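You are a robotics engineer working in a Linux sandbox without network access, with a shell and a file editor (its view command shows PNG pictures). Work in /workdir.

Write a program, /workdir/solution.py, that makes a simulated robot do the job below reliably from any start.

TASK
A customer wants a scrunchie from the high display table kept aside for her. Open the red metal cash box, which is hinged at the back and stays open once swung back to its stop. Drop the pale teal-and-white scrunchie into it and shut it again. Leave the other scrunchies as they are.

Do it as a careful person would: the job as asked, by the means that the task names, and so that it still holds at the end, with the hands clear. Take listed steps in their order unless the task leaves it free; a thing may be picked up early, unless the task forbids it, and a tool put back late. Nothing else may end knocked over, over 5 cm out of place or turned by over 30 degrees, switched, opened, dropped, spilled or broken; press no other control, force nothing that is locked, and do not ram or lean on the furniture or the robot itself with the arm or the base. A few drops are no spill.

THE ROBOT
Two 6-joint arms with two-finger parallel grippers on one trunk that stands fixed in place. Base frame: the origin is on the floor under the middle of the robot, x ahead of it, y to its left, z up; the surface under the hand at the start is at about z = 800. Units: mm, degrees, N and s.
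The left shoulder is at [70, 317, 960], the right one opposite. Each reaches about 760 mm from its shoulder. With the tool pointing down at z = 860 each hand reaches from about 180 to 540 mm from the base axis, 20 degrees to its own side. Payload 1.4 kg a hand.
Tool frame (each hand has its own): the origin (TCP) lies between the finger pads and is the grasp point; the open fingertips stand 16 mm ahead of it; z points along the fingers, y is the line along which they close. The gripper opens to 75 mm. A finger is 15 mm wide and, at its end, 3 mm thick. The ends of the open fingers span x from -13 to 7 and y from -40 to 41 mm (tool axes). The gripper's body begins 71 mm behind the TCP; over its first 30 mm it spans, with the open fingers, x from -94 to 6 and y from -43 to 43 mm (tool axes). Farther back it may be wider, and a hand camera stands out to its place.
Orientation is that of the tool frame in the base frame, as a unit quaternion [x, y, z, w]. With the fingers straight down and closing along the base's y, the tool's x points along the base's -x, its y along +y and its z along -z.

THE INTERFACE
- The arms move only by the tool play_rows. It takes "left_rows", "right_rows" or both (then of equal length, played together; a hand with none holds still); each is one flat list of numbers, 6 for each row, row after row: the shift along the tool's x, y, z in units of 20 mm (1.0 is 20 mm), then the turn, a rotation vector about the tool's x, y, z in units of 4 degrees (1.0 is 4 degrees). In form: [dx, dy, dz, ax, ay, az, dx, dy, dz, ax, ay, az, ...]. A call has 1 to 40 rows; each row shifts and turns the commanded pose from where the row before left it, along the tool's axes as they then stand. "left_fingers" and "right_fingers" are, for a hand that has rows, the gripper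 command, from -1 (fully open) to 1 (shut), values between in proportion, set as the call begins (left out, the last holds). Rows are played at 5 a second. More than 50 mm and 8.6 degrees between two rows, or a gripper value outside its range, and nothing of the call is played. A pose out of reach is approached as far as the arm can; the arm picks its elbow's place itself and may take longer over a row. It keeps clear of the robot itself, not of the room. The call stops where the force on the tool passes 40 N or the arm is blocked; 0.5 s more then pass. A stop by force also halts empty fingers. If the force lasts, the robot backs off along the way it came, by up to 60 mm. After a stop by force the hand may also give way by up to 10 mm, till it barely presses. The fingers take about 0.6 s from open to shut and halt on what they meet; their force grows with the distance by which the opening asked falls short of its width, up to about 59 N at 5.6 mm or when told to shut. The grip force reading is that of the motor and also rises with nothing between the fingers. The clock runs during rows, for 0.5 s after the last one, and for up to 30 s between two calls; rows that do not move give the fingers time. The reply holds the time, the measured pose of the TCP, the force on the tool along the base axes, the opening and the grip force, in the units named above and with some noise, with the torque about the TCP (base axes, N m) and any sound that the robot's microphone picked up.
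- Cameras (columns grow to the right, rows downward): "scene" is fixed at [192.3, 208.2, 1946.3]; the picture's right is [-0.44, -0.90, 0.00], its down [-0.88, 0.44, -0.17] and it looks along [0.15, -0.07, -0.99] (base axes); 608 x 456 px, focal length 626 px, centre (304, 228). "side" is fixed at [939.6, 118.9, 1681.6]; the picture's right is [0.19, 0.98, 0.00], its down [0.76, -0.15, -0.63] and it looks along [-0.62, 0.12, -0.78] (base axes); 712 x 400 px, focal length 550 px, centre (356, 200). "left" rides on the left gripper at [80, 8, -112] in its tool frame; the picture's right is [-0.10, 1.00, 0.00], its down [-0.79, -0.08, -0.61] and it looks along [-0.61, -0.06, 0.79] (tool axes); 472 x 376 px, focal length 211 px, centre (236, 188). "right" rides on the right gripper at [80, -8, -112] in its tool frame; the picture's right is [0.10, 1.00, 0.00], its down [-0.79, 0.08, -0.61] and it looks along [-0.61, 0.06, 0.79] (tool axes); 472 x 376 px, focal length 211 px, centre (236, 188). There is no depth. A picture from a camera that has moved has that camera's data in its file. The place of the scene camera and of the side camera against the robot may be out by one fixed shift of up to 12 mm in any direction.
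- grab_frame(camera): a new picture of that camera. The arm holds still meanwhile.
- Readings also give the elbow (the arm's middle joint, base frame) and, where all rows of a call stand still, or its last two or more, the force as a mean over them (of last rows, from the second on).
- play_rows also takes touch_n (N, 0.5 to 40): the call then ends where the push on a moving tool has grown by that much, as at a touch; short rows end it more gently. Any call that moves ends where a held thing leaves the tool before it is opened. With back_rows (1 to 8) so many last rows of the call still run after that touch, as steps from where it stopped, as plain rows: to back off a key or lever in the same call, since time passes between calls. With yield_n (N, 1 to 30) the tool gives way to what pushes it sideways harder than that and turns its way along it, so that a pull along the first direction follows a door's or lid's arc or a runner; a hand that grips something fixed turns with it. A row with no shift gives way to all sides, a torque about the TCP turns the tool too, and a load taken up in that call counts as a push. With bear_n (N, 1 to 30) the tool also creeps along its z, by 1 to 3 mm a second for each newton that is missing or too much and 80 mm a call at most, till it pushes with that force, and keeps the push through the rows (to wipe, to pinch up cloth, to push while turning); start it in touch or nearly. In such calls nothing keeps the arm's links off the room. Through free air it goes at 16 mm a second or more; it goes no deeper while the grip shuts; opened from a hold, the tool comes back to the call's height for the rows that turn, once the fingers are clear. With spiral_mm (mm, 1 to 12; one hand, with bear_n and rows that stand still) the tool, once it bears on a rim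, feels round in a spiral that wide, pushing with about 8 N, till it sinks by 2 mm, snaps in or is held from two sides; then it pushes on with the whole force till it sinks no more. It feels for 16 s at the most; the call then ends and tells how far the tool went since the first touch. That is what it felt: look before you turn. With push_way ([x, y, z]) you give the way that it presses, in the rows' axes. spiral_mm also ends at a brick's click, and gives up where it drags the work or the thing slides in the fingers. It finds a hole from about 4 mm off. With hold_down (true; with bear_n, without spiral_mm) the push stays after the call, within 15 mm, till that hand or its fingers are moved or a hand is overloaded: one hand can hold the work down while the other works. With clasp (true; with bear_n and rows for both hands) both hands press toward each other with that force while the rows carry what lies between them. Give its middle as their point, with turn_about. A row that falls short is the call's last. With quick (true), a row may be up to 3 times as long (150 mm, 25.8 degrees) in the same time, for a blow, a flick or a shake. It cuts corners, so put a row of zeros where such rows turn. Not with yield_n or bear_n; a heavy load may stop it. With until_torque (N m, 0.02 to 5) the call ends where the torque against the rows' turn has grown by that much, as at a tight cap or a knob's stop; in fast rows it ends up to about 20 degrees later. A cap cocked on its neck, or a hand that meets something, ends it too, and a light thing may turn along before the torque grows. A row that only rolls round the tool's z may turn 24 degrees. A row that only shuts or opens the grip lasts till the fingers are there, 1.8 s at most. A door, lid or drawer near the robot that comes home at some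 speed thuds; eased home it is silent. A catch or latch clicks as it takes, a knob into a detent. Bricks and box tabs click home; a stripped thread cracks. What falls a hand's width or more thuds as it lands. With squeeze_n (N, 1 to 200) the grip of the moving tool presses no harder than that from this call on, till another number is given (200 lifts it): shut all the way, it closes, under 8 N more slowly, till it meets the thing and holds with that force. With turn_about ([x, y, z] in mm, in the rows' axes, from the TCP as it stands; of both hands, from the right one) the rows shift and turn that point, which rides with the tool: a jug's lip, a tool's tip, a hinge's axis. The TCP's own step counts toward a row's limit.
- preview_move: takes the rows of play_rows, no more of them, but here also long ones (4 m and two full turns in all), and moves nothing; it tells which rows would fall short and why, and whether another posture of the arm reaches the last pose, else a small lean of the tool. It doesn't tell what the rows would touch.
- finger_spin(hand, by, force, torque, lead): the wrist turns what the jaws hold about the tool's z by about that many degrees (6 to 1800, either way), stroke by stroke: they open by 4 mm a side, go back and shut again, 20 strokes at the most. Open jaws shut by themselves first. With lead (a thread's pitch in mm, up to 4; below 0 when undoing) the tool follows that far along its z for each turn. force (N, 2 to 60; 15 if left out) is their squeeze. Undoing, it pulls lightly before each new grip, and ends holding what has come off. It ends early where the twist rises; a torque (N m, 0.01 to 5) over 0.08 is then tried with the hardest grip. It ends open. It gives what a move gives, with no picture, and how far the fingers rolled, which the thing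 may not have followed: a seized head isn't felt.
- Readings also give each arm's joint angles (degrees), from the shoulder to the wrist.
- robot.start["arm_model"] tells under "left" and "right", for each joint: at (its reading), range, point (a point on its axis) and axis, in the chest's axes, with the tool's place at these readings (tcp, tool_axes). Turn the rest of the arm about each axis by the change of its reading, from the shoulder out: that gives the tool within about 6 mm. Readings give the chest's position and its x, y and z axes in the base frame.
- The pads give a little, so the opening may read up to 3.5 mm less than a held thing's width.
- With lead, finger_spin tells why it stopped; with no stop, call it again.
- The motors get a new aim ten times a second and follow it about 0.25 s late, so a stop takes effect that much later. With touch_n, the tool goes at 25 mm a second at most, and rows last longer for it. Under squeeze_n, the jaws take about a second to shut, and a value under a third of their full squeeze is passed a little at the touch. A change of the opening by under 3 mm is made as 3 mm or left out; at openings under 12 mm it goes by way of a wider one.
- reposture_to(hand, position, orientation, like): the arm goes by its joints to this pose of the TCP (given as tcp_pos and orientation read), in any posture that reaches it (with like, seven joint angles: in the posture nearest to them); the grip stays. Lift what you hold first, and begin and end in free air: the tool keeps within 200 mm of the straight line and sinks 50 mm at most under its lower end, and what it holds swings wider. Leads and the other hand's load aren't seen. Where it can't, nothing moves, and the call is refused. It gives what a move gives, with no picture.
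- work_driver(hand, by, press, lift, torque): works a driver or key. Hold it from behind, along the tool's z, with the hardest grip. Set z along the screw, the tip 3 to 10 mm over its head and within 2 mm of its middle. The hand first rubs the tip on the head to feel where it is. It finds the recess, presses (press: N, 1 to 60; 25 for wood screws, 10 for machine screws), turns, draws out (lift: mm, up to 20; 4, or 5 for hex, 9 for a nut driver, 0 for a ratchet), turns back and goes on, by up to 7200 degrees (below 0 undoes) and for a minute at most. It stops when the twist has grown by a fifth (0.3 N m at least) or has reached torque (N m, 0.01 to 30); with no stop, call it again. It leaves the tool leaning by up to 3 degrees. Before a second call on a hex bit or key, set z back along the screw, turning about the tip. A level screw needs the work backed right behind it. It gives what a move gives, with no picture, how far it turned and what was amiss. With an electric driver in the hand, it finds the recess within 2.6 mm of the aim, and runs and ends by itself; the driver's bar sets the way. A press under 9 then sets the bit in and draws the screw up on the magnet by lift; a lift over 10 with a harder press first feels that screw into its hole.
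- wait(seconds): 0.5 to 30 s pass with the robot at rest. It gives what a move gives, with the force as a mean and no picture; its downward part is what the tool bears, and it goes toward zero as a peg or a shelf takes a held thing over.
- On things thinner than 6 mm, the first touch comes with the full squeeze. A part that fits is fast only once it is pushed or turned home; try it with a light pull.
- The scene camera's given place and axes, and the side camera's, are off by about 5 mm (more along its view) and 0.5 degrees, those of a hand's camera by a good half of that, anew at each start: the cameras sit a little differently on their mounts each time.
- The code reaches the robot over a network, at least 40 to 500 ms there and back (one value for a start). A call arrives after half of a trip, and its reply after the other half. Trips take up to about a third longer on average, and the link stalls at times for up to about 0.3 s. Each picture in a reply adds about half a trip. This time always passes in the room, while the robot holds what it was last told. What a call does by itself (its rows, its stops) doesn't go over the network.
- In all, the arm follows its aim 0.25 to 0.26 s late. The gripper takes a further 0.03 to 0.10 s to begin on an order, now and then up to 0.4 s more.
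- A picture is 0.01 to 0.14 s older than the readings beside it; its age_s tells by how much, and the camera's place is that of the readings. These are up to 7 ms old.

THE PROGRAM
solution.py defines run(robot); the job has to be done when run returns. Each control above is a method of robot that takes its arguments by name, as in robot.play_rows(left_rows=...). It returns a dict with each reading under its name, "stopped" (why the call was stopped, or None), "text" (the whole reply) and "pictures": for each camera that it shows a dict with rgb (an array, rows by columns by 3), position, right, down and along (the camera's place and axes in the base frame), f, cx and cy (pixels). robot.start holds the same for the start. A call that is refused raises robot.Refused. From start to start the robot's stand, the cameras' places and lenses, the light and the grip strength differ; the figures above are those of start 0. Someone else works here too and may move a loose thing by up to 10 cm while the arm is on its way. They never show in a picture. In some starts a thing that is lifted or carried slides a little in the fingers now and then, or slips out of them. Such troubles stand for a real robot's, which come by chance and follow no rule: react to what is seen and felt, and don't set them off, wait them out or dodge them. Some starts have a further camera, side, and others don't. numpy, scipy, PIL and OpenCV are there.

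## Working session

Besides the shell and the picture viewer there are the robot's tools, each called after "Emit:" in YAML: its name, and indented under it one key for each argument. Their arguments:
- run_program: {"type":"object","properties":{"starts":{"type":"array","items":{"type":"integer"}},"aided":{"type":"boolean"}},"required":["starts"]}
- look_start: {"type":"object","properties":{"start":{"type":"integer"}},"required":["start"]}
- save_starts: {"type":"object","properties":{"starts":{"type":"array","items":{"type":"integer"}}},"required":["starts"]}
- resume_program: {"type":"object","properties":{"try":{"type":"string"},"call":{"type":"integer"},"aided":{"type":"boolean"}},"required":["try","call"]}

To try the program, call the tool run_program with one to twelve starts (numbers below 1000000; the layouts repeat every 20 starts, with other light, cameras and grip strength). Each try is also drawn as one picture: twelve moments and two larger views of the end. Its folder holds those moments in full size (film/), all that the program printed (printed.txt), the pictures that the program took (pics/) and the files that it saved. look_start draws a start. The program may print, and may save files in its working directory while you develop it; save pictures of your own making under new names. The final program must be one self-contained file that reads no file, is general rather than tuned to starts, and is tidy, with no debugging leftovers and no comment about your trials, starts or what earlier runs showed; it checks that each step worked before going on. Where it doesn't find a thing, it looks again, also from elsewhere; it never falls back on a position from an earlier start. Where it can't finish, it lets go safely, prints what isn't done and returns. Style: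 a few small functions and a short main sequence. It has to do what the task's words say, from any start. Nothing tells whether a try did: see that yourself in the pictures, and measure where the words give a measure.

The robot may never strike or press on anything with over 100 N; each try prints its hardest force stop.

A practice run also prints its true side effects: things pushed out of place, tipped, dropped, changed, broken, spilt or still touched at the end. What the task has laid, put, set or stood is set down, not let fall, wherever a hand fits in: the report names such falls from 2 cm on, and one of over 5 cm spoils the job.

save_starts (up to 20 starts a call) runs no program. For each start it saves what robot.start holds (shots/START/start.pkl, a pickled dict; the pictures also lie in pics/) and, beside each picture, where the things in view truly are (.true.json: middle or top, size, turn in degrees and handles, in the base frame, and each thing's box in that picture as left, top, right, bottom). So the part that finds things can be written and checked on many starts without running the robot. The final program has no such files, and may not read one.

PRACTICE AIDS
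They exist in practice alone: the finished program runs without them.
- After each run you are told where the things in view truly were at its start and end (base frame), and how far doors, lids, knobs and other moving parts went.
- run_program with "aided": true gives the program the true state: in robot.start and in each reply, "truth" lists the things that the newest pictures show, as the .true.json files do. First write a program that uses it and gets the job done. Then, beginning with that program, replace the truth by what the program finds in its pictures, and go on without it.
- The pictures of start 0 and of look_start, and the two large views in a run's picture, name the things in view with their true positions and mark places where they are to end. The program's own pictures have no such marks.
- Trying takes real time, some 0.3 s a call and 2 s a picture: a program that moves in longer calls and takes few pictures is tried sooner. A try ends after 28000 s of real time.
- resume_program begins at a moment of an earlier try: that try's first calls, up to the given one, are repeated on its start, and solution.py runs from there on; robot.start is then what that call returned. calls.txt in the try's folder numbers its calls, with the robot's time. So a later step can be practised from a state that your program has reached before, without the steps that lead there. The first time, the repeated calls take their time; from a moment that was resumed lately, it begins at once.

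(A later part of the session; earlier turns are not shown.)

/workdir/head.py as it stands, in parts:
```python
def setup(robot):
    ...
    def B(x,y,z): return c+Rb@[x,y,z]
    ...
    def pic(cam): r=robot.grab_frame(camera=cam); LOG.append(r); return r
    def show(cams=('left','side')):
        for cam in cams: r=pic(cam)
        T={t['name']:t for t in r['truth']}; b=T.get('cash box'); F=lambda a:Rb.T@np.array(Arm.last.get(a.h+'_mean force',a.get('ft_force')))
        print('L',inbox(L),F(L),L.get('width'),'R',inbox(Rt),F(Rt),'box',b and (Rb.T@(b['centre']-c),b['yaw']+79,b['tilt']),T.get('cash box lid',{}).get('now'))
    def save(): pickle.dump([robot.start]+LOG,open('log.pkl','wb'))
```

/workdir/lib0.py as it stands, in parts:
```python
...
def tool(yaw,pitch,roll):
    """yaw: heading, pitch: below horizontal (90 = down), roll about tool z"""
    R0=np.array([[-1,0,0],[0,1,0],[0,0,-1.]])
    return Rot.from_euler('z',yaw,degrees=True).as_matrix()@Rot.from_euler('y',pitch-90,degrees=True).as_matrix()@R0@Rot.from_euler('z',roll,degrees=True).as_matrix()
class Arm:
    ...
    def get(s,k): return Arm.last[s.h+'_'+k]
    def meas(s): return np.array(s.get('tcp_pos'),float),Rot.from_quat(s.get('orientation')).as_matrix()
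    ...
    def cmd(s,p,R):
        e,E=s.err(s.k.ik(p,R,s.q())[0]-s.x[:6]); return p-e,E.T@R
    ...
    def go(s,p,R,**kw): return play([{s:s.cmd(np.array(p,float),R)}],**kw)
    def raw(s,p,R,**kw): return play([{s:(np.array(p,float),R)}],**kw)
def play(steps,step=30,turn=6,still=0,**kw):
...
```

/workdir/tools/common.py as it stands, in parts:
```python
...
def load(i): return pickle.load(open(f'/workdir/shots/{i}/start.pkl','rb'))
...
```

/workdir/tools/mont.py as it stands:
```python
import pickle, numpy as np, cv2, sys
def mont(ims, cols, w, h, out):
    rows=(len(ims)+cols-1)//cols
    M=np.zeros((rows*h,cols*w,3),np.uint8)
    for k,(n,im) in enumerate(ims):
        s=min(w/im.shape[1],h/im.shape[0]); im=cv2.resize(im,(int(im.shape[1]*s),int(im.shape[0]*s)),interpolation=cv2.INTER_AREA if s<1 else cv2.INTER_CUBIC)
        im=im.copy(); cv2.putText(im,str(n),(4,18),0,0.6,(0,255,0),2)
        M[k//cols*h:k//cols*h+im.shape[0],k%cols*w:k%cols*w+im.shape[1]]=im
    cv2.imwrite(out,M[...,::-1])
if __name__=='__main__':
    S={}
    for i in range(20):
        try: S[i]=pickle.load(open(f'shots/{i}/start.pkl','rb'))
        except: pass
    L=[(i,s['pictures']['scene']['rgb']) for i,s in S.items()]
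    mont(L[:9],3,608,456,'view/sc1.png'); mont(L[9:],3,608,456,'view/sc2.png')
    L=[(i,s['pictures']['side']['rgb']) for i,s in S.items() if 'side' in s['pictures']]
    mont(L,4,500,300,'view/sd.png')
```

```bash
cd /workdir; ls; ls runs | tail -20; cat lib0.py; cat head.py
```

```text
body.py
head.py
lib0.py
pics
runs
shots
solution.py
start0
tools
view
002_start12
003_start4
004_start12
006_start12
007_start12
008_start12
009_start12
010_start0
010_start1
010_start2
010_start3
010_start4
010_start5
011_start12
012_start0
013_start12
014_start12
015_start12
import numpy as np, pickle, time
from scipy.spatial.transform import Rotation as Rot
from scipy.optimize import least_squares
np.set_printoptions(precision=1,suppress=True,linewidth=200)
VERBOSE=False; LOG=[]
class Kin:
    def __init__(s,start,hand='left'):
        m=start['arm_model'][hand]; s.idx=[0,1,3,4,5,6]
        s.at=np.array(m['at'])[s.idx]; s.rng=np.array(m['range'])[s.idx]
        s.pt=np.array(m['point'])[s.idx]+start['chest position']; s.ax=np.array(m['axis'])[s.idx]
        s.ax/=np.linalg.norm(s.ax,axis=1)[:,None]
        s.tcp=np.array(m['tcp'])+start['chest position']; s.R=Rot.from_matrix(np.array(m['tool_axes']).T).as_matrix()
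    def fk(s,q,full=False):
        R=np.eye(3); t=np.zeros(3); P=[];A=[]
        for a,p,d in zip(s.ax,s.pt,np.radians(np.asarray(q)-s.at)):
            P.append(R@p+t);A.append(R@a)
            r=Rot.from_rotvec(a*d).as_matrix(); t=t+R@(p-r@p); R=R@r
        if full: return R@s.tcp+t,R@s.R,np.array(P),np.array(A)
        return R@s.tcp+t,R@s.R
    def ik(s,p,R,q0=None):
        q0=s.at if q0 is None else q0
        def res(q):
            a,b=s.fk(q); return np.r_[a-p,200*Rot.from_matrix(b@R.T).as_rotvec()]
        r=least_squares(res,np.clip(q0,s.rng[:,0]+1e-3,s.rng[:,1]-1e-3),bounds=(s.rng[:,0],s.rng[:,1]))
        return r.x,np.linalg.norm(r.fun)
def tool(yaw,pitch,roll):
    """yaw: heading, pitch: below horizontal (90 = down), roll about tool z"""
    R0=np.array([[-1,0,0],[0,1,0],[0,0,-1.]])
    return Rot.from_euler('z',yaw,degrees=True).as_matrix()@Rot.from_euler('y',pitch-90,degrees=True).as_matrix()@R0@Rot.from_euler('z',roll,degrees=True).as_matrix()
class Arm:
    last=None
    def __init__(s,robot,h):
        s.r=robot; s.h=h; Arm.last=robot.start; s.p,s.R=s.meas(); s.k=Kin(robot.start,h); s.x=np.zeros(9)
    def get(s,k): return Arm.last[s.h+'_'+k]
    def meas(s): return np.array(s.get('tcp_pos'),float),Rot.from_quat(s.get('orientation')).as_matrix()
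    def q(s): return np.array(s.get('joint angles'))[s.k.idx]
    def err(s,q):
        p,R=s.k.fk(q); p2,R2=s.k.fk(q+s.x[:6]); return p2-p+s.x[6:],R2@R.T
    def true(s):
        p,R=s.meas(); e,E=s.err(s.q()); return p+e,E@R
    def cmd(s,p,R):
        e,E=s.err(s.k.ik(p,R,s.q())[0]-s.x[:6]); return p-e,E.T@R
    def count(s,P,Q,step,turn): return max(1,int(np.ceil(max(np.linalg.norm(P-s.p)/step,np.degrees(Rot.from_matrix(s.R.T@Q).magnitude())/turn))))
    def rows(s,P,Q,n):
        rv=Rot.from_matrix(s.R.T@Q).as_rotvec(); dp=(P-s.p)/n; dR=Rot.from_rotvec(rv/n).as_matrix(); R=s.R; rows=[]
        for i in range(n): rows.append(np.r_[R.T@dp/20,np.degrees(rv)/n/4]); R=R@dR
        s.p,s.R=np.array(P,float),R
        return rows
    def go(s,p,R,**kw): return play([{s:s.cmd(np.array(p,float),R)}],**kw)
    def raw(s,p,R,**kw): return play([{s:(np.array(p,float),R)}],**kw)
def play(steps,step=30,turn=6,still=0,**kw):
    rows={a:[] for a in steps[0]}
    for st in steps:
        n=max(a.count(*st[a],step,turn) for a in st)
        for a in st: rows[a]+=a.rows(*st[a],n)
    for a in rows: rows[a]+=[np.zeros(6)]*still
    for i in range(0,len(rows[a]),40):
        r=Arm.last=a.r.play_rows(**{b.h+'_rows':[float(x) for x in np.ravel(rows[b][i:i+40])] for b in rows},**kw)
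        short=[x for x in r['text'].split('\n') if 'out of reach' in x]
        if r['stopped'] or short: break
    for b in rows:
        r[b.h+'_cmd']=(b.p,b.R)
        if VERBOSE: print(b.h,'err',b.meas()[0]-b.p,'F',np.array(r.get(b.h+'_mean force',b.get('ft_force'))),'w',b.get('width'),b.get('finger_force'))
        if r['stopped'] or short: print('STOP',r['stopped'],short); b.p,b.R=b.meas()
    for x in r['text'].split('\n'):
        if 'sound' in x or 'heard' in x or 'thud' in x or 'click' in x: print('   ',x)
    LOG.append(r); return r
STIFF=np.array([80,80,80,11,10,10.])
def loaded(a,p,R,F,M=(0,0,0)):
    q=a.k.ik(p,R,a.q())[0]; p0,R0,P,A=a.k.fk(q,True); tau=np.cross(A,p0-P)@F/1000+A@M
    p1,R1=a.k.fk(q+np.degrees(tau/STIFF)); return p+p1-p0,R1@R0.T@R
def setup(robot):
    global L,Rt,B,show,Rb,inbox,save,pic
    L,Rt=Arm(robot,'left'),Arm(robot,'right')
    L.x=np.array([-0.8,-0.3,0.3,-1.9,-2.7,0.5,-6.4,4.8,0.8])
    b=[t for t in robot.start['truth'] if t['name']=='cash box'][0]
    c=np.array(b['centre']);c[2]=800
    Rb=Rot.from_euler('z',11,degrees=True).as_matrix()
    def B(x,y,z): return c+Rb@[x,y,z]
    def inbox(a,pt=(3,0,16)):
        p,R=a.true(); return Rb.T@(p+R@pt-c)
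    def pic(cam): r=robot.grab_frame(camera=cam); LOG.append(r); return r
    def show(cams=('left','side')):
        for cam in cams: r=pic(cam)
        T={t['name']:t for t in r['truth']}; b=T.get('cash box'); F=lambda a:Rb.T@np.array(Arm.last.get(a.h+'_mean force',a.get('ft_force')))
        print('L',inbox(L),F(L),L.get('width'),'R',inbox(Rt),F(Rt),'box',b and (Rb.T@(b['centre']-c),b['yaw']+79,b['tilt']),T.get('cash box lid',{}).get('now'))
    def save(): pickle.dump([robot.start]+LOG,open('log.pkl','wb'))
```

```bash
cd /workdir; cat runs/014_start12/solution.py | sed -n '/^def run/,$p'; echo ------; cat body.py; ls tools; ls runs/014_start12
```

```text
def run(robot):
    setup(robot)
    R=tool(11,50,0)
    def H(back): return B(-82.5,4,54)-R@[-2,0,16+back],R
    S=tool(36,28,0)
    def G(back): return B(-79,-92,24)-S@[3,0,16+back],S
    L.go([210,470,1050],tool(10,80,0))
    L.go(*H(110)); L.go(*H(30),still=2)
    Rt.go([230,-290,1000],tool(10,80,0),right_fingers=1)
    Rt.go([230,-170,1000],tool(40,55,0))
    Rt.go(B(-170,-135,110),tool(40,35,0))
    Rt.go(*G(50),still=2); Rt.go(*G(8),step=6,still=2)
    L.go(*H(8),step=5,still=2); show(('left',))
    L.go(*H(-4),step=4,still=2); show(('left',))
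    L.raw(L.p,L.R,still=4,left_fingers=1); show(('left',))
    Rt.go(*G(-2),step=4,still=2); show(('right',))
    pl,pr=L.p.copy(),Rt.p.copy()
    for k in range(1,9):
        play([{L:(pl+Rb@[-4.5,0,5]*k,L.R),Rt:(pr+Rb@[3.5,-1,-1.5]*k,Rt.R)}],step=3,still=2); show(('left',))
    save()
------
def run(robot):
    setup(robot)
    R=tool(11,50,0)
    def H(back): return B(-82.5,4,55)-R@[-2,0,16+back],R
    S=tool(36,28,0)
    def G(back): return B(-79,-92,28)-S@[3,0,16+back],S
    L.go([210,470,1050],tool(10,80,0))
    L.go(*H(110)); L.go(*H(30),still=2)
    Rt.go([230,-290,1000],tool(10,80,0),right_fingers=1)
    Rt.go([230,-170,1000],tool(40,55,0))
    Rt.go(B(-170,-135,110),tool(40,35,0))
    Rt.go(*G(50),still=2); Rt.go(*G(8),step=6,still=2)
    L.go(*H(8),step=5,still=2)
    L.go(*H(-1),step=4,still=2)
    L.raw(L.p,L.R,still=4,left_fingers=1); show(('left',))
    Rt.go(*G(-2),step=4,still=2); show(('right',))
    pl,pr=L.meas(),Rt.meas(); 
    for s,f in((4,2),(8,5),(11,9),(14,12),(17,14),(20,16)):
        play([{L:loaded(L,*pl,Rb@[-s,0,f],(0,0,-.07*s)),Rt:loaded(Rt,*pr,Rb@[s+1,0,-.4*s])}],step=5,still=2); show(('left',))
        if L.meas()[0][2]-pl[0][2]>14: break
    p,Q=L.meas()
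    play([{L:loaded(L,p,pl[1],[0,0,2]),Rt:Rt.meas()}],step=8,still=2); show(('left',))
    Rt.go(*G(50)); Rt.go(B(-170,-135,110),tool(40,35,0)); Rt.go([230,-170,1000],tool(40,55,0)); show()
    t={t['name']:t for t in pic('side')['truth']}; c=np.array(t['cash box']['centre']); c[2]=800; yaw=t['cash box']['yaw']+90; Q=Rot.from_euler('z',yaw,degrees=True).as_matrix()
    def A(th,out=0):
        R=tool(yaw,50+th/105*12,0); t=np.radians(th); u,n=167.5+out,4
        return c+Q@[84.5-u*np.cos(t)+n*np.sin(t),4,54+u*np.sin(t)+n*np.cos(t)]-R@[-2,0,16],R
    th0=t['cash box lid']['now']
    for th in(20,35,50,65,80,92,102,108):
        play([{L:L.cmd(*A(x))} for x in np.linspace(th0,th,5)[1:]],step=8,still=2,squeeze_n=25); th0=th; show()
    L.raw(L.p,L.R,still=4,left_fingers=-1); show()
    L.go(*A(105,25),step=5,still=2); show()
    save()
an.py
ba.py
coll.py
common.py
fing.py
g.py
jo.py
jo2.py
kin.py
mont.py
pathchk.py
pm.py
reach.py
shape.py
shape2.py
steps.py
stiff.py
stiff2.py
sum.py
calls.txt
film
film.png
log.pkl
pics
printed.txt
solution.py
```

View /workdir/start0/pics/000_side.png

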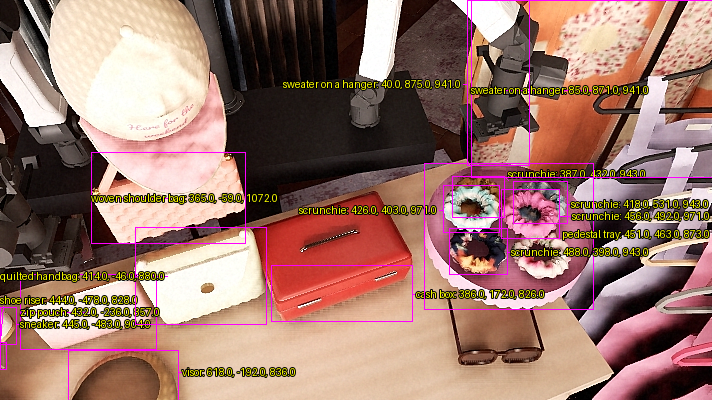

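View /workdir/runs/014_start12/film.png

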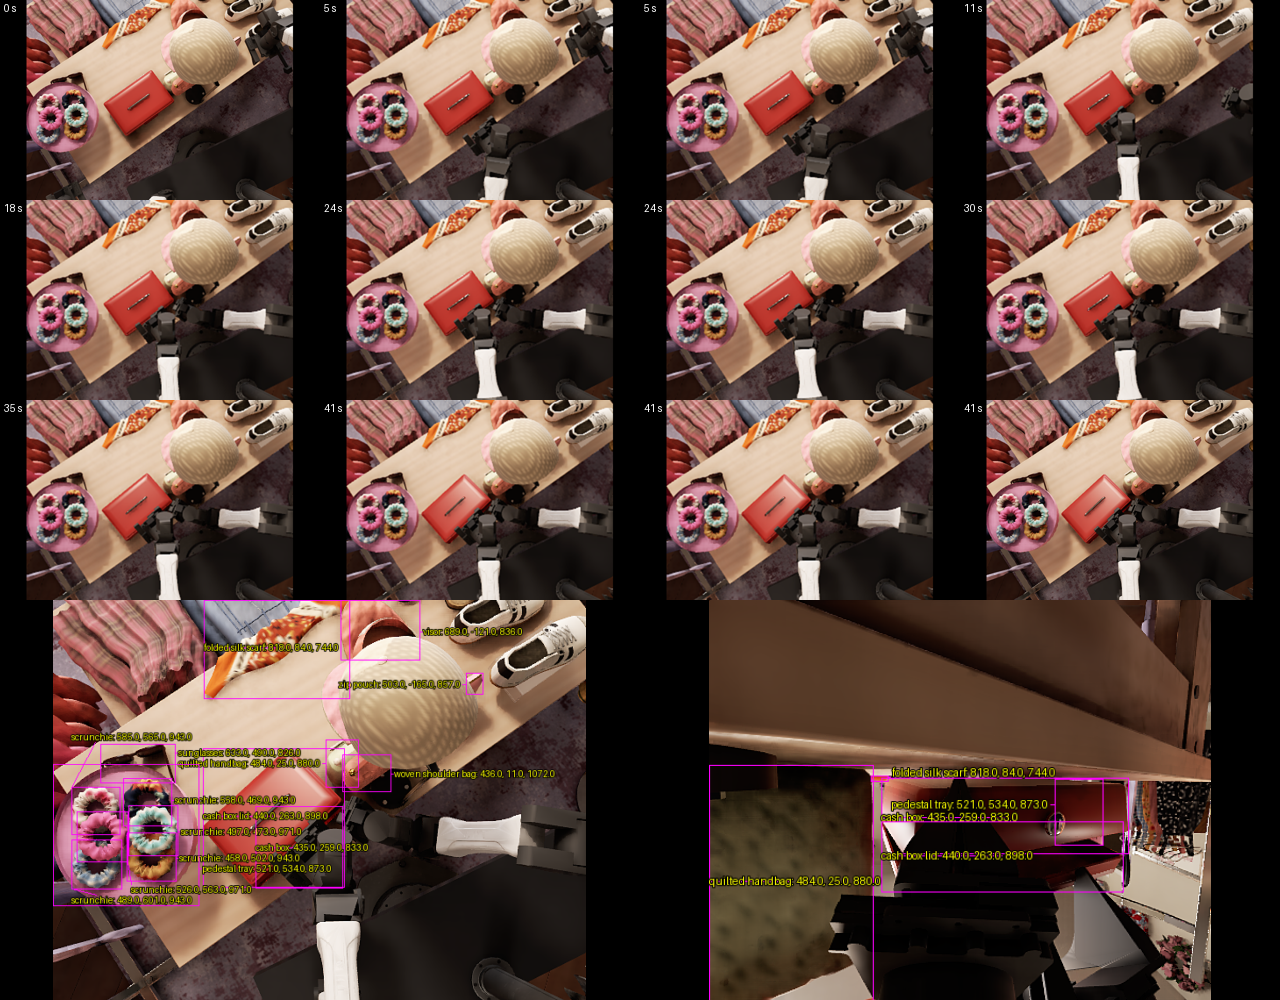

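```bash
cd /workdir; cat runs/014_start12/printed.txt; cat tools/coll.py; cat tools/pm.py; cat tools/common.py; cat shots/0/pics/000_side.true.json | head -c 3000
```

```text
L [-91.6   2.7  60. ] [-1.4 -0.5  2.1] 75.1 R [-87.2 -95.6  31.3] [-2.7 -2.3  1.6] box (array([ 0.,  0., 26.]), 0.0, 0) -0.0
L [-90.2   4.9  47.8] [-2.2 -1.3  3.6] 75.1 R [-87.  -95.6  31.3] [-2.7 -2.5  1.5] box (array([ 0.,  0., 27.]), 0.0, 0) -0.0
L [-90.1   3.1  47.8] [-2.  -1.4  2.9] 69.9 R [-86.9 -95.6  31.4] [-2.8 -2.3  1.5] box (array([ 0.2,  1. , 27. ]), 0.0, 0) -0.0
L [-90.1   3.1  47.8] [-2.2 -2.4  2.7] 69.9 R [-84.6 -90.2  22.3] [-5.6 -3.6  1.5] box (array([ 0.2,  1. , 27. ]), 0.0, 0) -0.0
L [-90.7   2.8  47.9] [ 4.4 -3.3 -2.9] 69.9 R [-84.3 -88.9  18.7] [-4.7 -1.7  1.3] box (array([ 0.2,  1. , 27. ]), 0.0, 0) -0.0
L [-93.2   3.4  49.3] [ 8.6 -3.1 -7.2] 69.9 R [-85.4 -88.6  14.2] [-6.8 -3.2  1.9] box (array([-2.6,  2.5, 27. ]), 0.0, 0) 0.1
L [-96.    6.1  54.2] [ 7.4 -1.2 -9. ] 69.9 R [-86.6 -83.9  13.8] [-9.7 -4.   3.2] box (array([-5.7,  7.2, 29. ]), 1.0, 2) 0.1
L [-98.1   7.8  58.8] [  9.3  -1.8 -10.1] 69.9 R [-87.3 -80.1  13.8] [-10.   -3.6   3.4] box (array([-8.9, 11.9, 31. ]), 3.0, 4) 0.1
L [-100.5    8.8   62.5] [ 11.7  -2.  -12. ] 69.9 R [-86.4 -79.7  13.6] [-12.6  -4.8   5.4] box (array([-12.2,  15.6,  33. ]), 4.0, 5) 0.2
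L [-100.4    9.8   75.5] [ 6.5  2.2 -6.3] 69.9 R [-86.2 -79.4  13.3] [-15.5  -6.5   7.7] box (array([-14.,  17.,  33.]), 5.0, 4) 5.1
L [-101.7   10.2   81.7] [ 7.9  2.8 -7.2] 69.7 R [-85.7 -79.5  13.1] [-18.   -7.7  10.5] box (array([-16.8,  18.5,  33. ]), 6.0, 4) 7.5
L [-103.2   10.8   87.6] [ 8.2  2.9 -7.6] 69.7 R [-85.4 -79.7  12.8] [-21.1 -10.1  12.7] box (array([-18.5,  19.9,  33. ]), 7.0, 3) 9.9
from common import *
from kin import *
from scipy.spatial import cKDTree
np.set_printoptions(precision=0,suppress=True,linewidth=200)
st=load(0); Rb=Rot.from_euler('z',11,degrees=True).as_matrix()
K={h:Kin(st,h) for h in('left','right')}
def cap(a,b,r,n=None):
    a,b=np.array(a,float),np.array(b,float); n=n or max(2,int(np.linalg.norm(b-a)/max(r/2,5)))
    return np.c_[np.linspace(a,b,n),np.full(n,r)]
def handpts(w,h):
    P=[]
    for z,x0,x1,t in((0,-16,7,4),(-15,-27,7,7),(-36,-41,7,15),(-53,-65,7,23),(-68,-88,7,30)):
        for s in(1,-1):
            for y in (w/2+2,w/2+t-2): P.append(cap((x0+2,s*y,z),(x1-2,s*y,z),2))
    for y in(-35,-12,12,35): P.append(cap((-86,y,-79),(-2,y,-79),8))
    P+=[cap((-44,0,-110),(-44,0,-180),31),cap((-14,0,-122),(80,0,-122),6),np.array([[86,8 if h=='left' else -8,-120,16]])]
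    return np.vstack(P)
def arm(h,p,R,w,q0=None):
    k=K[h]; q,e=k.ik(p,R,q0)
    if e>1: return None,q
    _,_,P,A=k.fk(q,True); H=handpts(w,h); H[:,:3]=H[:,:3]@R.T+p
    J5=p+R@[-44,0,-190]; W=p+R@[-44,0,-240]
    W=P[3]+A[3]*((J5-P[3])@A[3]); E=P[2]+A[2]*((W-P[2])@A[2]); up=A[4]*np.sign(A[4]@np.cross(A[3],J5-W)*SG[h])
    return np.vstack([H,cap(J5,J5+up*70,33),cap(W-A[3]*15,W+A[3]*15,36),cap(W,E,35)]),q
SG={'left':1,'right':1}
for h in K:
    k=K[h]; p,R=np.array(st[h+'_tcp_pos']),tool(0,90,0); _,q=arm(h,p,R,75); _,_,P,A=k.fk(q,True); J5=p+R@[-44,0,-190]; W=P[3]+A[3]*((J5-P[3])@A[3])
    out=np.r_[(p-P[0])[:2],0]; up=A[4]*np.sign(A[4]@np.cross(A[3],J5-W)); SG[h]=np.sign(up@out)
def boxd(X,lo,hi): return np.linalg.norm(np.maximum(np.maximum(np.array(lo)-X[:,:3],X[:,:3]-hi),0),axis=1)-X[:,3]
def clear(X,c):
    Y=X.copy(); Y[:,:3]=(X[:,:3]-c)@Rb
    return dict(pole=boxd(Y,(-158,-224,0),(-146,-212,470)).min(),bag=boxd(Y,(-85,-323,175),(-44,-122,370)).min(),hb=boxd(Y,(-47,-313,0),(18,-127,160)).min(),
      plat=boxd(X,(-200,-450,700),(160,450,PLAT)).min(),table=boxd(Y,(-160,-600,-40),(300,400,0)).min(),hat=boxd(Y,(-170,-330,440),(60,-130,560)).min())
def between(A,B): return (np.linalg.norm(A[:,None,:3]-B[None,:,:3],axis=2)-A[:,None,3]-B[None,:,3]).min()
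PLAT=880
if __name__=='__main__':
    res={}
    for c in((386,172,800),(457,243,800)):
        c=np.array(c,float); R=tool(11,52,0); LA,q=arm('left',c+Rb@[-83,0,57]-R@[-2,0,16],R,66); print(q,{k:round(v) for k,v in clear(LA,c).items()})
        for l in(-20,-45,-70,-95):
          for hd in(10,20,30,40):
            q=None
            for ph in(25,32,40,50):
              for roll in(-90,-45,0,45,90):
                R=tool(11+hd,ph,roll); A,q=arm('right',c+Rb@[-80,l,20]-R@[3,0,16],R,0,q)
                key=(l,hd,ph,roll)
                if A is None: res.setdefault(key,[]).append(dict(ik=-99)); q=None; continue
                d=clear(A,c); d['left']=between(A,LA); d['table']+=15
                Y=A.copy(); Y[:,:3]=(A[:,:3]-c)@Rb; d['lid']=boxd(Y,(-83,-125,50),(83,125,82)).min()+20
                res.setdefault(key,[]).append(d)
    sc=sorted(((min(min(d.values()) for d in v),k,v) for k,v in res.items()),key=lambda t:-t[0])
    for s,k,v in sc[:22]: print(round(s),k,{n:round(min(d[n] for d in v)) for n in v[0]})
from common import *
from mont import mont
import sys
run=glob.glob(f'/workdir/runs/{sys.argv[1]}*')[0]; cams=sys.argv[2].split(','); a,b=int(sys.argv[3]),int(sys.argv[4])
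box=[int(v) for v in sys.argv[5].split(',')] if len(sys.argv)>5 else (86,40,386,300)
cols=int(sys.argv[6]) if len(sys.argv)>6 else 4
c=np.array([t for t in truth(int(run.split('start')[1])%20) if t['name']=='cash box'][0]['centre'])
F=[f for f in sorted(glob.glob(run+'/pics/*.png')) if f[-4:]=='.png' and f.split('_')[-1][:-4] in cams and '/000_' not in f][a:b]
W=480; H=int(W*(box[3]-box[1])/(box[2]-box[0]))
L=[(f.split('/')[-1][:-4],zoom(loadpic(f)['rgb'],*box,W/(box[2]-box[0]),.65,0) if 'left' in f or 'right' in f else crop(loadpic(f),c+[-40,0,90],230,W)[(W-min(H,W))//2:][:H]) for f in F]
mont(L,cols,W,H,'../view/a.png')
import pickle, json, glob, numpy as np, cv2
def load(i): return pickle.load(open(f'/workdir/shots/{i}/start.pkl','rb'))
def truth(i):
    T={}
    for f in glob.glob(f'/workdir/shots/{i}/pics/*.true.json'):
        for t in json.load(open(f))['things']: T[(t['name'],tuple(t['centre']))]=t
    return list(T.values())
def proj(p,X):
    d=np.asarray(X,float)-np.asarray(p['position']); z=d@np.asarray(p['along'])
    return np.stack([p['cx']+p['f']*(d@np.asarray(p['right']))/z,p['cy']+p['f']*(d@np.asarray(p['down']))/z],-1)
def ray(p,u,v):
    d=np.asarray(p['along'])+np.asarray(p['right'])*(u-p['cx'])/p['f']+np.asarray(p['down'])*(v-p['cy'])/p['f']; return d/np.linalg.norm(d)
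def crop(p,X,r=170,size=500):
    u,v=proj(p,X); z=(np.asarray(X)-p['position'])@p['along']; h=r*p['f']/z
    s=size/2/h
    M=np.array([[s,0,size/2-s*u],[0,s,size/2-s*v]])
    return cv2.warpAffine(p['rgb'],M,(size,size),flags=cv2.INTER_CUBIC)
def loadpic(path):
    p=json.load(open(path.replace('.png','.json')))
    for k in('position','right','down','along'): p[k]=np.array(p[k])
    p['rgb']=cv2.imread(path)[...,::-1].copy(); return p
def zoom(im,x0,y0,x1,y1,s,gamma=1.0,grid=20):
    M=np.array([[s,0,-s*x0],[0,s,-s*y0]],float)
    o=cv2.warpAffine(im,M,(int((x1-x0)*s),int((y1-y0)*s)),flags=cv2.INTER_CUBIC)
    o=(255*(o/255.)**gamma).astype(np.uint8)
    if grid:
        for x in range((x0+grid-1)//grid*grid,x1,grid):
            cv2.line(o,(int((x-x0)*s),0),(int((x-x0)*s),8),(0,255,255),1); cv2.putText(o,str(x),(int((x-x0)*s)-10,20),0,0.4,(0,255,255),1)
        for y in range((y0+grid-1)//grid*grid,y1,grid):
            cv2.line(o,(0,int((y-y0)*s)),(8,int((y-y0)*s)),(0,255,255),1); cv2.putText(o,str(y),(10,int((y-y0)*s)+4),0,0.4,(0,255,255),1)
    return o
def save(path,im): cv2.imwrite(path,im[...,::-1])
{"time_s": 0.0, "things": [{"name": "scrunchie", "centre": [426.0, 403.0, 971.0], "size": [88.0, 84.0, 28.0], "yaw": -10.0, "tilt": 1, "foot_top_z": [957.0, 986.0], "box": [443, 185, 499, 232]}, {"name": "cash box", "centre": [386.0, 172.0, 826.0], "size": [250.0, 168.0, 53.0], "yaw": -79.0, "tilt": 0, "foot_top_z": [800.0, 853.0], "box": [271, 265, 412, 321]}, {"name": "zip pouch", "centre": [432.0, -236.0, 857.0], "size": [176.0, 41.0, 115.0], "yaw": 100.0, "tilt": 0, "foot_top_z": [800.0, 915.0], "box": [20, 274, 156, 349]}, {"name": "shoe riser", "centre": [444.0, -478.0, 828.0], "size": [160.0, 100.0, 56.0], "yaw": 100.0, "tilt": 0, "foot_top_z": [800.0, 856.0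], "box": [0, 342, 6, 369]}, {"name": "sneaker", "centre": [445.0, -483.0, 904.0], "size": [250.0, 85.0, 97.0], "yaw": 94.0, "tilt": 0, "foot_top_z": [856.0, 953.0], "box": [0, 307, 16, 344]}, {"name": "scrunchie", "centre": [387.0, 432.0, 943.0], "size": [88.0, 84.0, 28.0], "yaw": -110.0, "tilt": 0, "foot_top_z": [929.0, 957.0], "box": [452, 176, 504, 217]}, {"name": "scrunchie", "centre": [418.0, 531.0, 943.0], "size": [88.0, 84.0, 28.0], "yaw": -160.0, "tilt": 0, "foot_top_z": [929.0, 957.0], "box": [513, 181, 567, 223]}, {"name": "quilted handbag", "centre": [414.0, -46.0, 880.0], "size": [186.0, 64.0, 160.0], "yaw": 100.0, "tilt": 0, "foot_top_z": [800.0, 960.0], "box": [135, 227, 266, 324]}, {"name": "woven shoulder bag", "centre": [365.0, -59.0, 1072.0], "size": [201.0, 41.0, 194.0], "yaw": 100.0, "tilt": 0, "foot_top_z": [975.0, 1169.0], "box": [91, 152, 245, 243]}, {"name": "pedestal tray", "centre": [451.0, 463.0, 873.0], "size": [268.0, 268.0, 146.0], "yaw": 100.0, "tilt": 0, "foot_top_z": [800.0, 946.0], "box": [424, 163, 593, 309]}, {"name": "scrunchie", "centre": [456.0, 492.0, 971.0], "size": [88.0, 84.0, 28.0], "yaw": -60.0, "tilt": 1, "foot_top_z": [957.0, 986.0], "box": [501, 189, 559, 238]}, {"name": "visor", "centre": [618.0, -192.0, 836.0], "size": [172.0, 261.0, 72.0], "yaw": 96.0, "tilt": 0, "foot_top_z": [800.0, 872.0], "box": [68, 350, 178, 400]}, {"name": "sneaker", "centre": [585.0, -471.0, 848.0], "size": [250.0, 85.0, 97.0], "yaw": 92.0, "tilt": 0, "foot_top_z": [800.0, 897.0]}, {"name": "sweater on a hanger", "centre": [85.0, 871.0, 941.0], "size": [570.0, 23.0, 747.0], "yaw": 86.0, "tilt": 0, "foot_top_z": [567.0, 1314.0], "box": [471, 0, 712, 177]}, {"name": "sweater on a hanger", "centre": [40.0, 875.0, 941.0], "size": [566.0, 23.0, 746.0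], "yaw": 86.0, "tilt": 0, "foot_top_z": [568.0, 1314.0], "box": [467, 0, 529, 165]}, {"name": "scrunchie", "centre": [488.0, 398.0, 943.0], "size": [88.0, 84.0, 28.0], "yaw": 100.0, "tilt": 0, "foot_top_z": [929.0, 957.0], "box": [449, 228, 507, 274]}]}
```

```bash
cd /workdir; cat > body.py <<'EOF'
def run(robot):
    setup(robot)
    R=tool(11,50,0)
    def H(back): return B(-82.5,4,54)-R@[-2,0,16+back],R
    S=tool(36,28,0)
    def G(back): return B(-79,-88,22)-S@[3,0,16+back],S
    L.go([210,470,1050],tool(10,80,0))
    L.go(*H(110)); L.go(*H(30),still=2)
    Rt.go([230,-290,1000],tool(10,80,0),right_fingers=1)
    Rt.go([230,-170,1000],tool(40,55,0))
    Rt.go(B(-170,-135,110),tool(40,35,0))
    Rt.go(*G(50),still=2); Rt.go(*G(8),step=6,still=2)
    L.go(*H(8),step=5,still=2)
    L.go(*H(-3),step=4,still=2)
    L.raw(L.p,L.R,still=4,left_fingers=1); show(('left',))
    Rt.go(*G(-2),step=4,still=2)
    pl,pr=L.p.copy(),Rt.p.copy(); z=L.meas()[0][2]
    for k in range(1,11):
        play([{L:(pl+Rb@[-4.5,0,5]*k,L.R),Rt:(pr+Rb@[3.5,-1,-1.5]*k,Rt.R)}],step=3,still=2)
        z,z0=L.meas()[0][2],z; print(k,round(z-z0,1))
        if z-z0>8: break
    show(('left',))
    play([{L:(L.meas()[0]+[0,0,8],L.R),Rt:Rt.meas()}],step=8,still=2); show(('left',))
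    Rt.go(*G(50)); Rt.go(B(-170,-135,110),tool(40,35,0)); Rt.go([230,-170,1000],tool(40,55,0)); show()
    t={t['name']:t for t in pic('side')['truth']}; c=np.array(t['cash box']['centre']); c[2]=800; yaw=t['cash box']['yaw']+90; Q=Rot.from_euler('z',yaw,degrees=True).as_matrix()
    def A(th,out=0):
        R=tool(yaw,np.interp(th,[0,10,45,80,105],[50,50,78,72,58]),0); t=np.radians(th); u,n=168+out,2
        return c+Q@[84.5-u*np.cos(t)+n*np.sin(t),4,54+u*np.sin(t)+n*np.cos(t)]-R@[-2,0,16],R
    th0=t['cash box lid']['now']
    for th in(20,35,50,65,80,92,102,108):
        play([{L:L.cmd(*A(x))} for x in np.linspace(th0,th,5)[1:]],step=8,still=2,squeeze_n=25); th0=th; show()
    L.raw(L.p,L.R,still=4,left_fingers=-1); show()
    L.go(*A(105,25),step=5,still=2); show()
    save()
EOF
cat lib0.py head.py body.py > solution.py
```

```text
(no output)
```

Emit:
run_program:
  starts: [12]
  aided: true

```text
start 12: the program ran to its end; ended at 73 s after 58 calls; force stops 0; side effects: float box lid was changed; picture: runs/016_start12/film.png
truly, at the start (base frame, mm): scrunchie middle [497.0, 473.0, 971.0], turned -10.0 degrees; cash box middle [457.0, 243.0, 826.0], turned -79.0 degrees; shoe riser middle [515.0, -407.0, 828.0], turned 100.0 degrees; sneaker middle [516.0, -412.0, 904.0], turned 94.0 degrees; zip pouch middle [503.0, -165.0, 857.0], turned 100.0 degrees; sneaker middle [656.0, -400.0, 848.0], turned 92.0 degrees; scrunchie middle [458.0, 502.0, 943.0], turned -110.0 degrees; sweater on a hanger middle [156.0, 942.0, 941.0], turned 86.0 degrees; scrunchie middle [489.0, 601.0, 943.0], turned -160.0 degrees; sweater on a hanger middle [111.0, 945.0, 941.0], turned 86.0 degrees; quilted handbag middle [484.0, 25.0, 880.0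], turned 100.0 degrees; visor middle [689.0, -121.0, 836.0], turned 96.0 degrees; woven shoulder bag middle [436.0, 11.0, 1072.0], turned 100.0 degrees; pedestal tray middle [521.0, 534.0, 873.0], turned 100.0 degrees; scrunchie middle [526.0, 563.0, 971.0], turned -60.0 degrees; buckle sandal middle [766.0, -423.0, 834.0], turned 112.0 degrees
truly, at the end (base frame, mm): scrunchie middle [511.0, 480.0, 971.0], turned -2.0 degrees; cash box middle [438.0, 259.0, 827.0], turned -76.0 degrees; cash box lid middle [564.0, 289.0, 934.0], turned to 105.0 degrees (shut 0.0, open 105.0); scrunchie middle [573.0, 484.0, 943.0], turned 108.0 degrees; scrunchie middle [469.0, 503.0, 943.0], turned -102.0 degrees; woven shoulder bag middle [436.0, 11.0, 1072.0], turned 100.0 degrees; scrunchie middle [528.0, 572.0, 971.0], turned -52.0 degrees; pedestal tray middle [527.0, 543.0, 873.0], turned 108.0 degrees; zip pouch middle [503.0, -165.0, 857.0], turned 100.0 degrees; scrunchie middle [586.0, 583.0, 943.0], turned 158.0 degrees; sunglasses middle [634.0, 490.0, 826.0], turned 81.0 degrees; quilted handbag middle [484.0, 25.0, 880.0], turned 100.0 degrees; scrunchie middle [486.0, 605.0, 943.0], turned -152.0 degrees; trucker cap middle [485.0, 47.0, 1292.0], turned 110.0 degrees; sneaker middle [516.0, -412.0, 904.0], turned 94.0 degrees; shoe riser middle [515.0, -407.0, 828.0], turned 100.0 degrees
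truly, parts that move: cash box lid turns from 0 (shut) to 105 (open) degrees: -0 at the start, -0 to 105 on the way, 105 at the end
L [-90.3   3.2  47.7] [-1.5 -1.9  1.7] 69.9 R [-86.6 -91.8  28.8] [-2.6 -2.2  1.5] box (array([ 0.2,  1. , 27. ]), 0.0, 0) -0.0
1 0.2
2 2.1
3 4.6
4 4.8
5 3.0
6 13.0
L [-100.2   10.5   75.5] [ 7.1  2.2 -6.7] 69.9 R [-86.1 -73.4  13.4] [-14.8  -6.3   7.4] box (array([-13.8,  18. ,  33. ]), 5.0, 4) 5.2
L [-98.7  14.1  79.1] [-0.6 -0.7 -4.5] 69.9 R [-89.3 -68.9  14.3] [0.5 1.3 0.6] box (array([-13.6,  18.9,  33. ]), 4.0, 5) 5.9
L [-103.2   14.3   76.5] [-1.3 -0.2 -3.6] 69.7 R [-296.9 -359.9  182.6] [-3.1  1.  -4.7] box (array([-14.6,  19.1,  27. ]), 3.0, 0) 9.5
L [-98.   18.1 103.7] [-4.   2.  -4.6] 69.9 R [-296.8 -359.9  182.9] [-0.8  0.9 -2. ] box (array([-15.6,  19.3,  27. ]), 3.0, 0) 18.4
L [-80.9  19.2 143. ] [-4.6  1.5 -5.1] 69.9 R [-296.6 -359.8  183.1] [-1.   0.5 -1.7] box (array([-15.6,  19.3,  27. ]), 3.0, 0) 32.3
L [-53.4  20.2 177.6] [-7.   1.5 -5.1] 69.9 R [-297.  -359.8  183.4] [-1.1  0.7 -1.6] box (array([-15.6,  19.3,  27. ]), 3.0, 0) 46.7
L [-16.6  21.9 202.5] [-7.4  2.4 -4.9] 69.9 R [-297.  -359.8  183.5] [-1.1  0.6 -1.7] box (array([-15.6,  19.3,  27. ]), 3.0, 0) 61.3
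L [ 25.3  24.2 217.7] [-8.   1.4 -3.9] 69.9 R [-296.8 -359.8  183.7] [-0.9  0.7 -1.1] box (array([-15.6,  19.3,  27. ]), 3.0, 0) 75.8
L [ 61.5  25.7 222.5] [-1.2 -1.2  2.8] 69.9 R [-296.8 -359.7  183.8] [-0.6  0.7 -1.3] box (array([-15.6,  19.3,  27. ]), 3.0, 0) 87.8
L [ 98.9  26.8 219.4] [ 1.3 -1.6  2.2] 69.7 R [-296.7 -359.8  183.9] [-0.6  0.4 -1.2] box (array([-15.6,  19.3,  27. ]), 3.0, 0) 100.3
L [113.4  27.2 216.5] [-2.4 -0.6  1.2] 69.7 R [-296.6 -359.8  184.1] [-0.8  0.2 -1.1] box (array([-15.6,  19.3,  27. ]), 3.0, 0) 105.0
L [113.6  27.3 216.6] [ 0.4 -1.1  3.2] 74.8 R [-296.6 -359.8  184.2] [-0.5  0.5 -1. ] box (array([-15.6,  19.3,  27. ]), 3.0, 0) 105.0
L [115.7  27.8 239.3] [-8.1  1.7 -4.7] 75.1 R [-296.5 -359.8  184.2] [-0.6  0.6 -1.2] box (array([-15.6,  19.3,  27. ]), 3.0, 0) 105.0
```

```bash
cd /workdir/tools; python3 pm.py 016 left 2 14 86,40,386,300 4; cp ../view/a.png ../view/b.png; python3 pm.py 016 side 0 12 0,0,400,400 4; python3 - <<'EOF'
import pickle,numpy as np
L=pickle.load(open('/workdir/runs/016_start12/log.pkl','rb'))
for r in L:
    T={t['name']:t for t in r.get('truth',[])}
    if 'pedestal tray' in T and 'side' in r.get('pictures',{}): print(r['time'],T['pedestal tray']['centre'],T['pedestal tray']['yaw'],T.get('cash box lid',{}).get('now'))
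EOF
```

```text
0.0 [521.0, 534.0, 873.0] 100.0 NoneTraceback (most recent call last):
  File "<stdin>", line 5, in <module>
KeyError: 'time'
```

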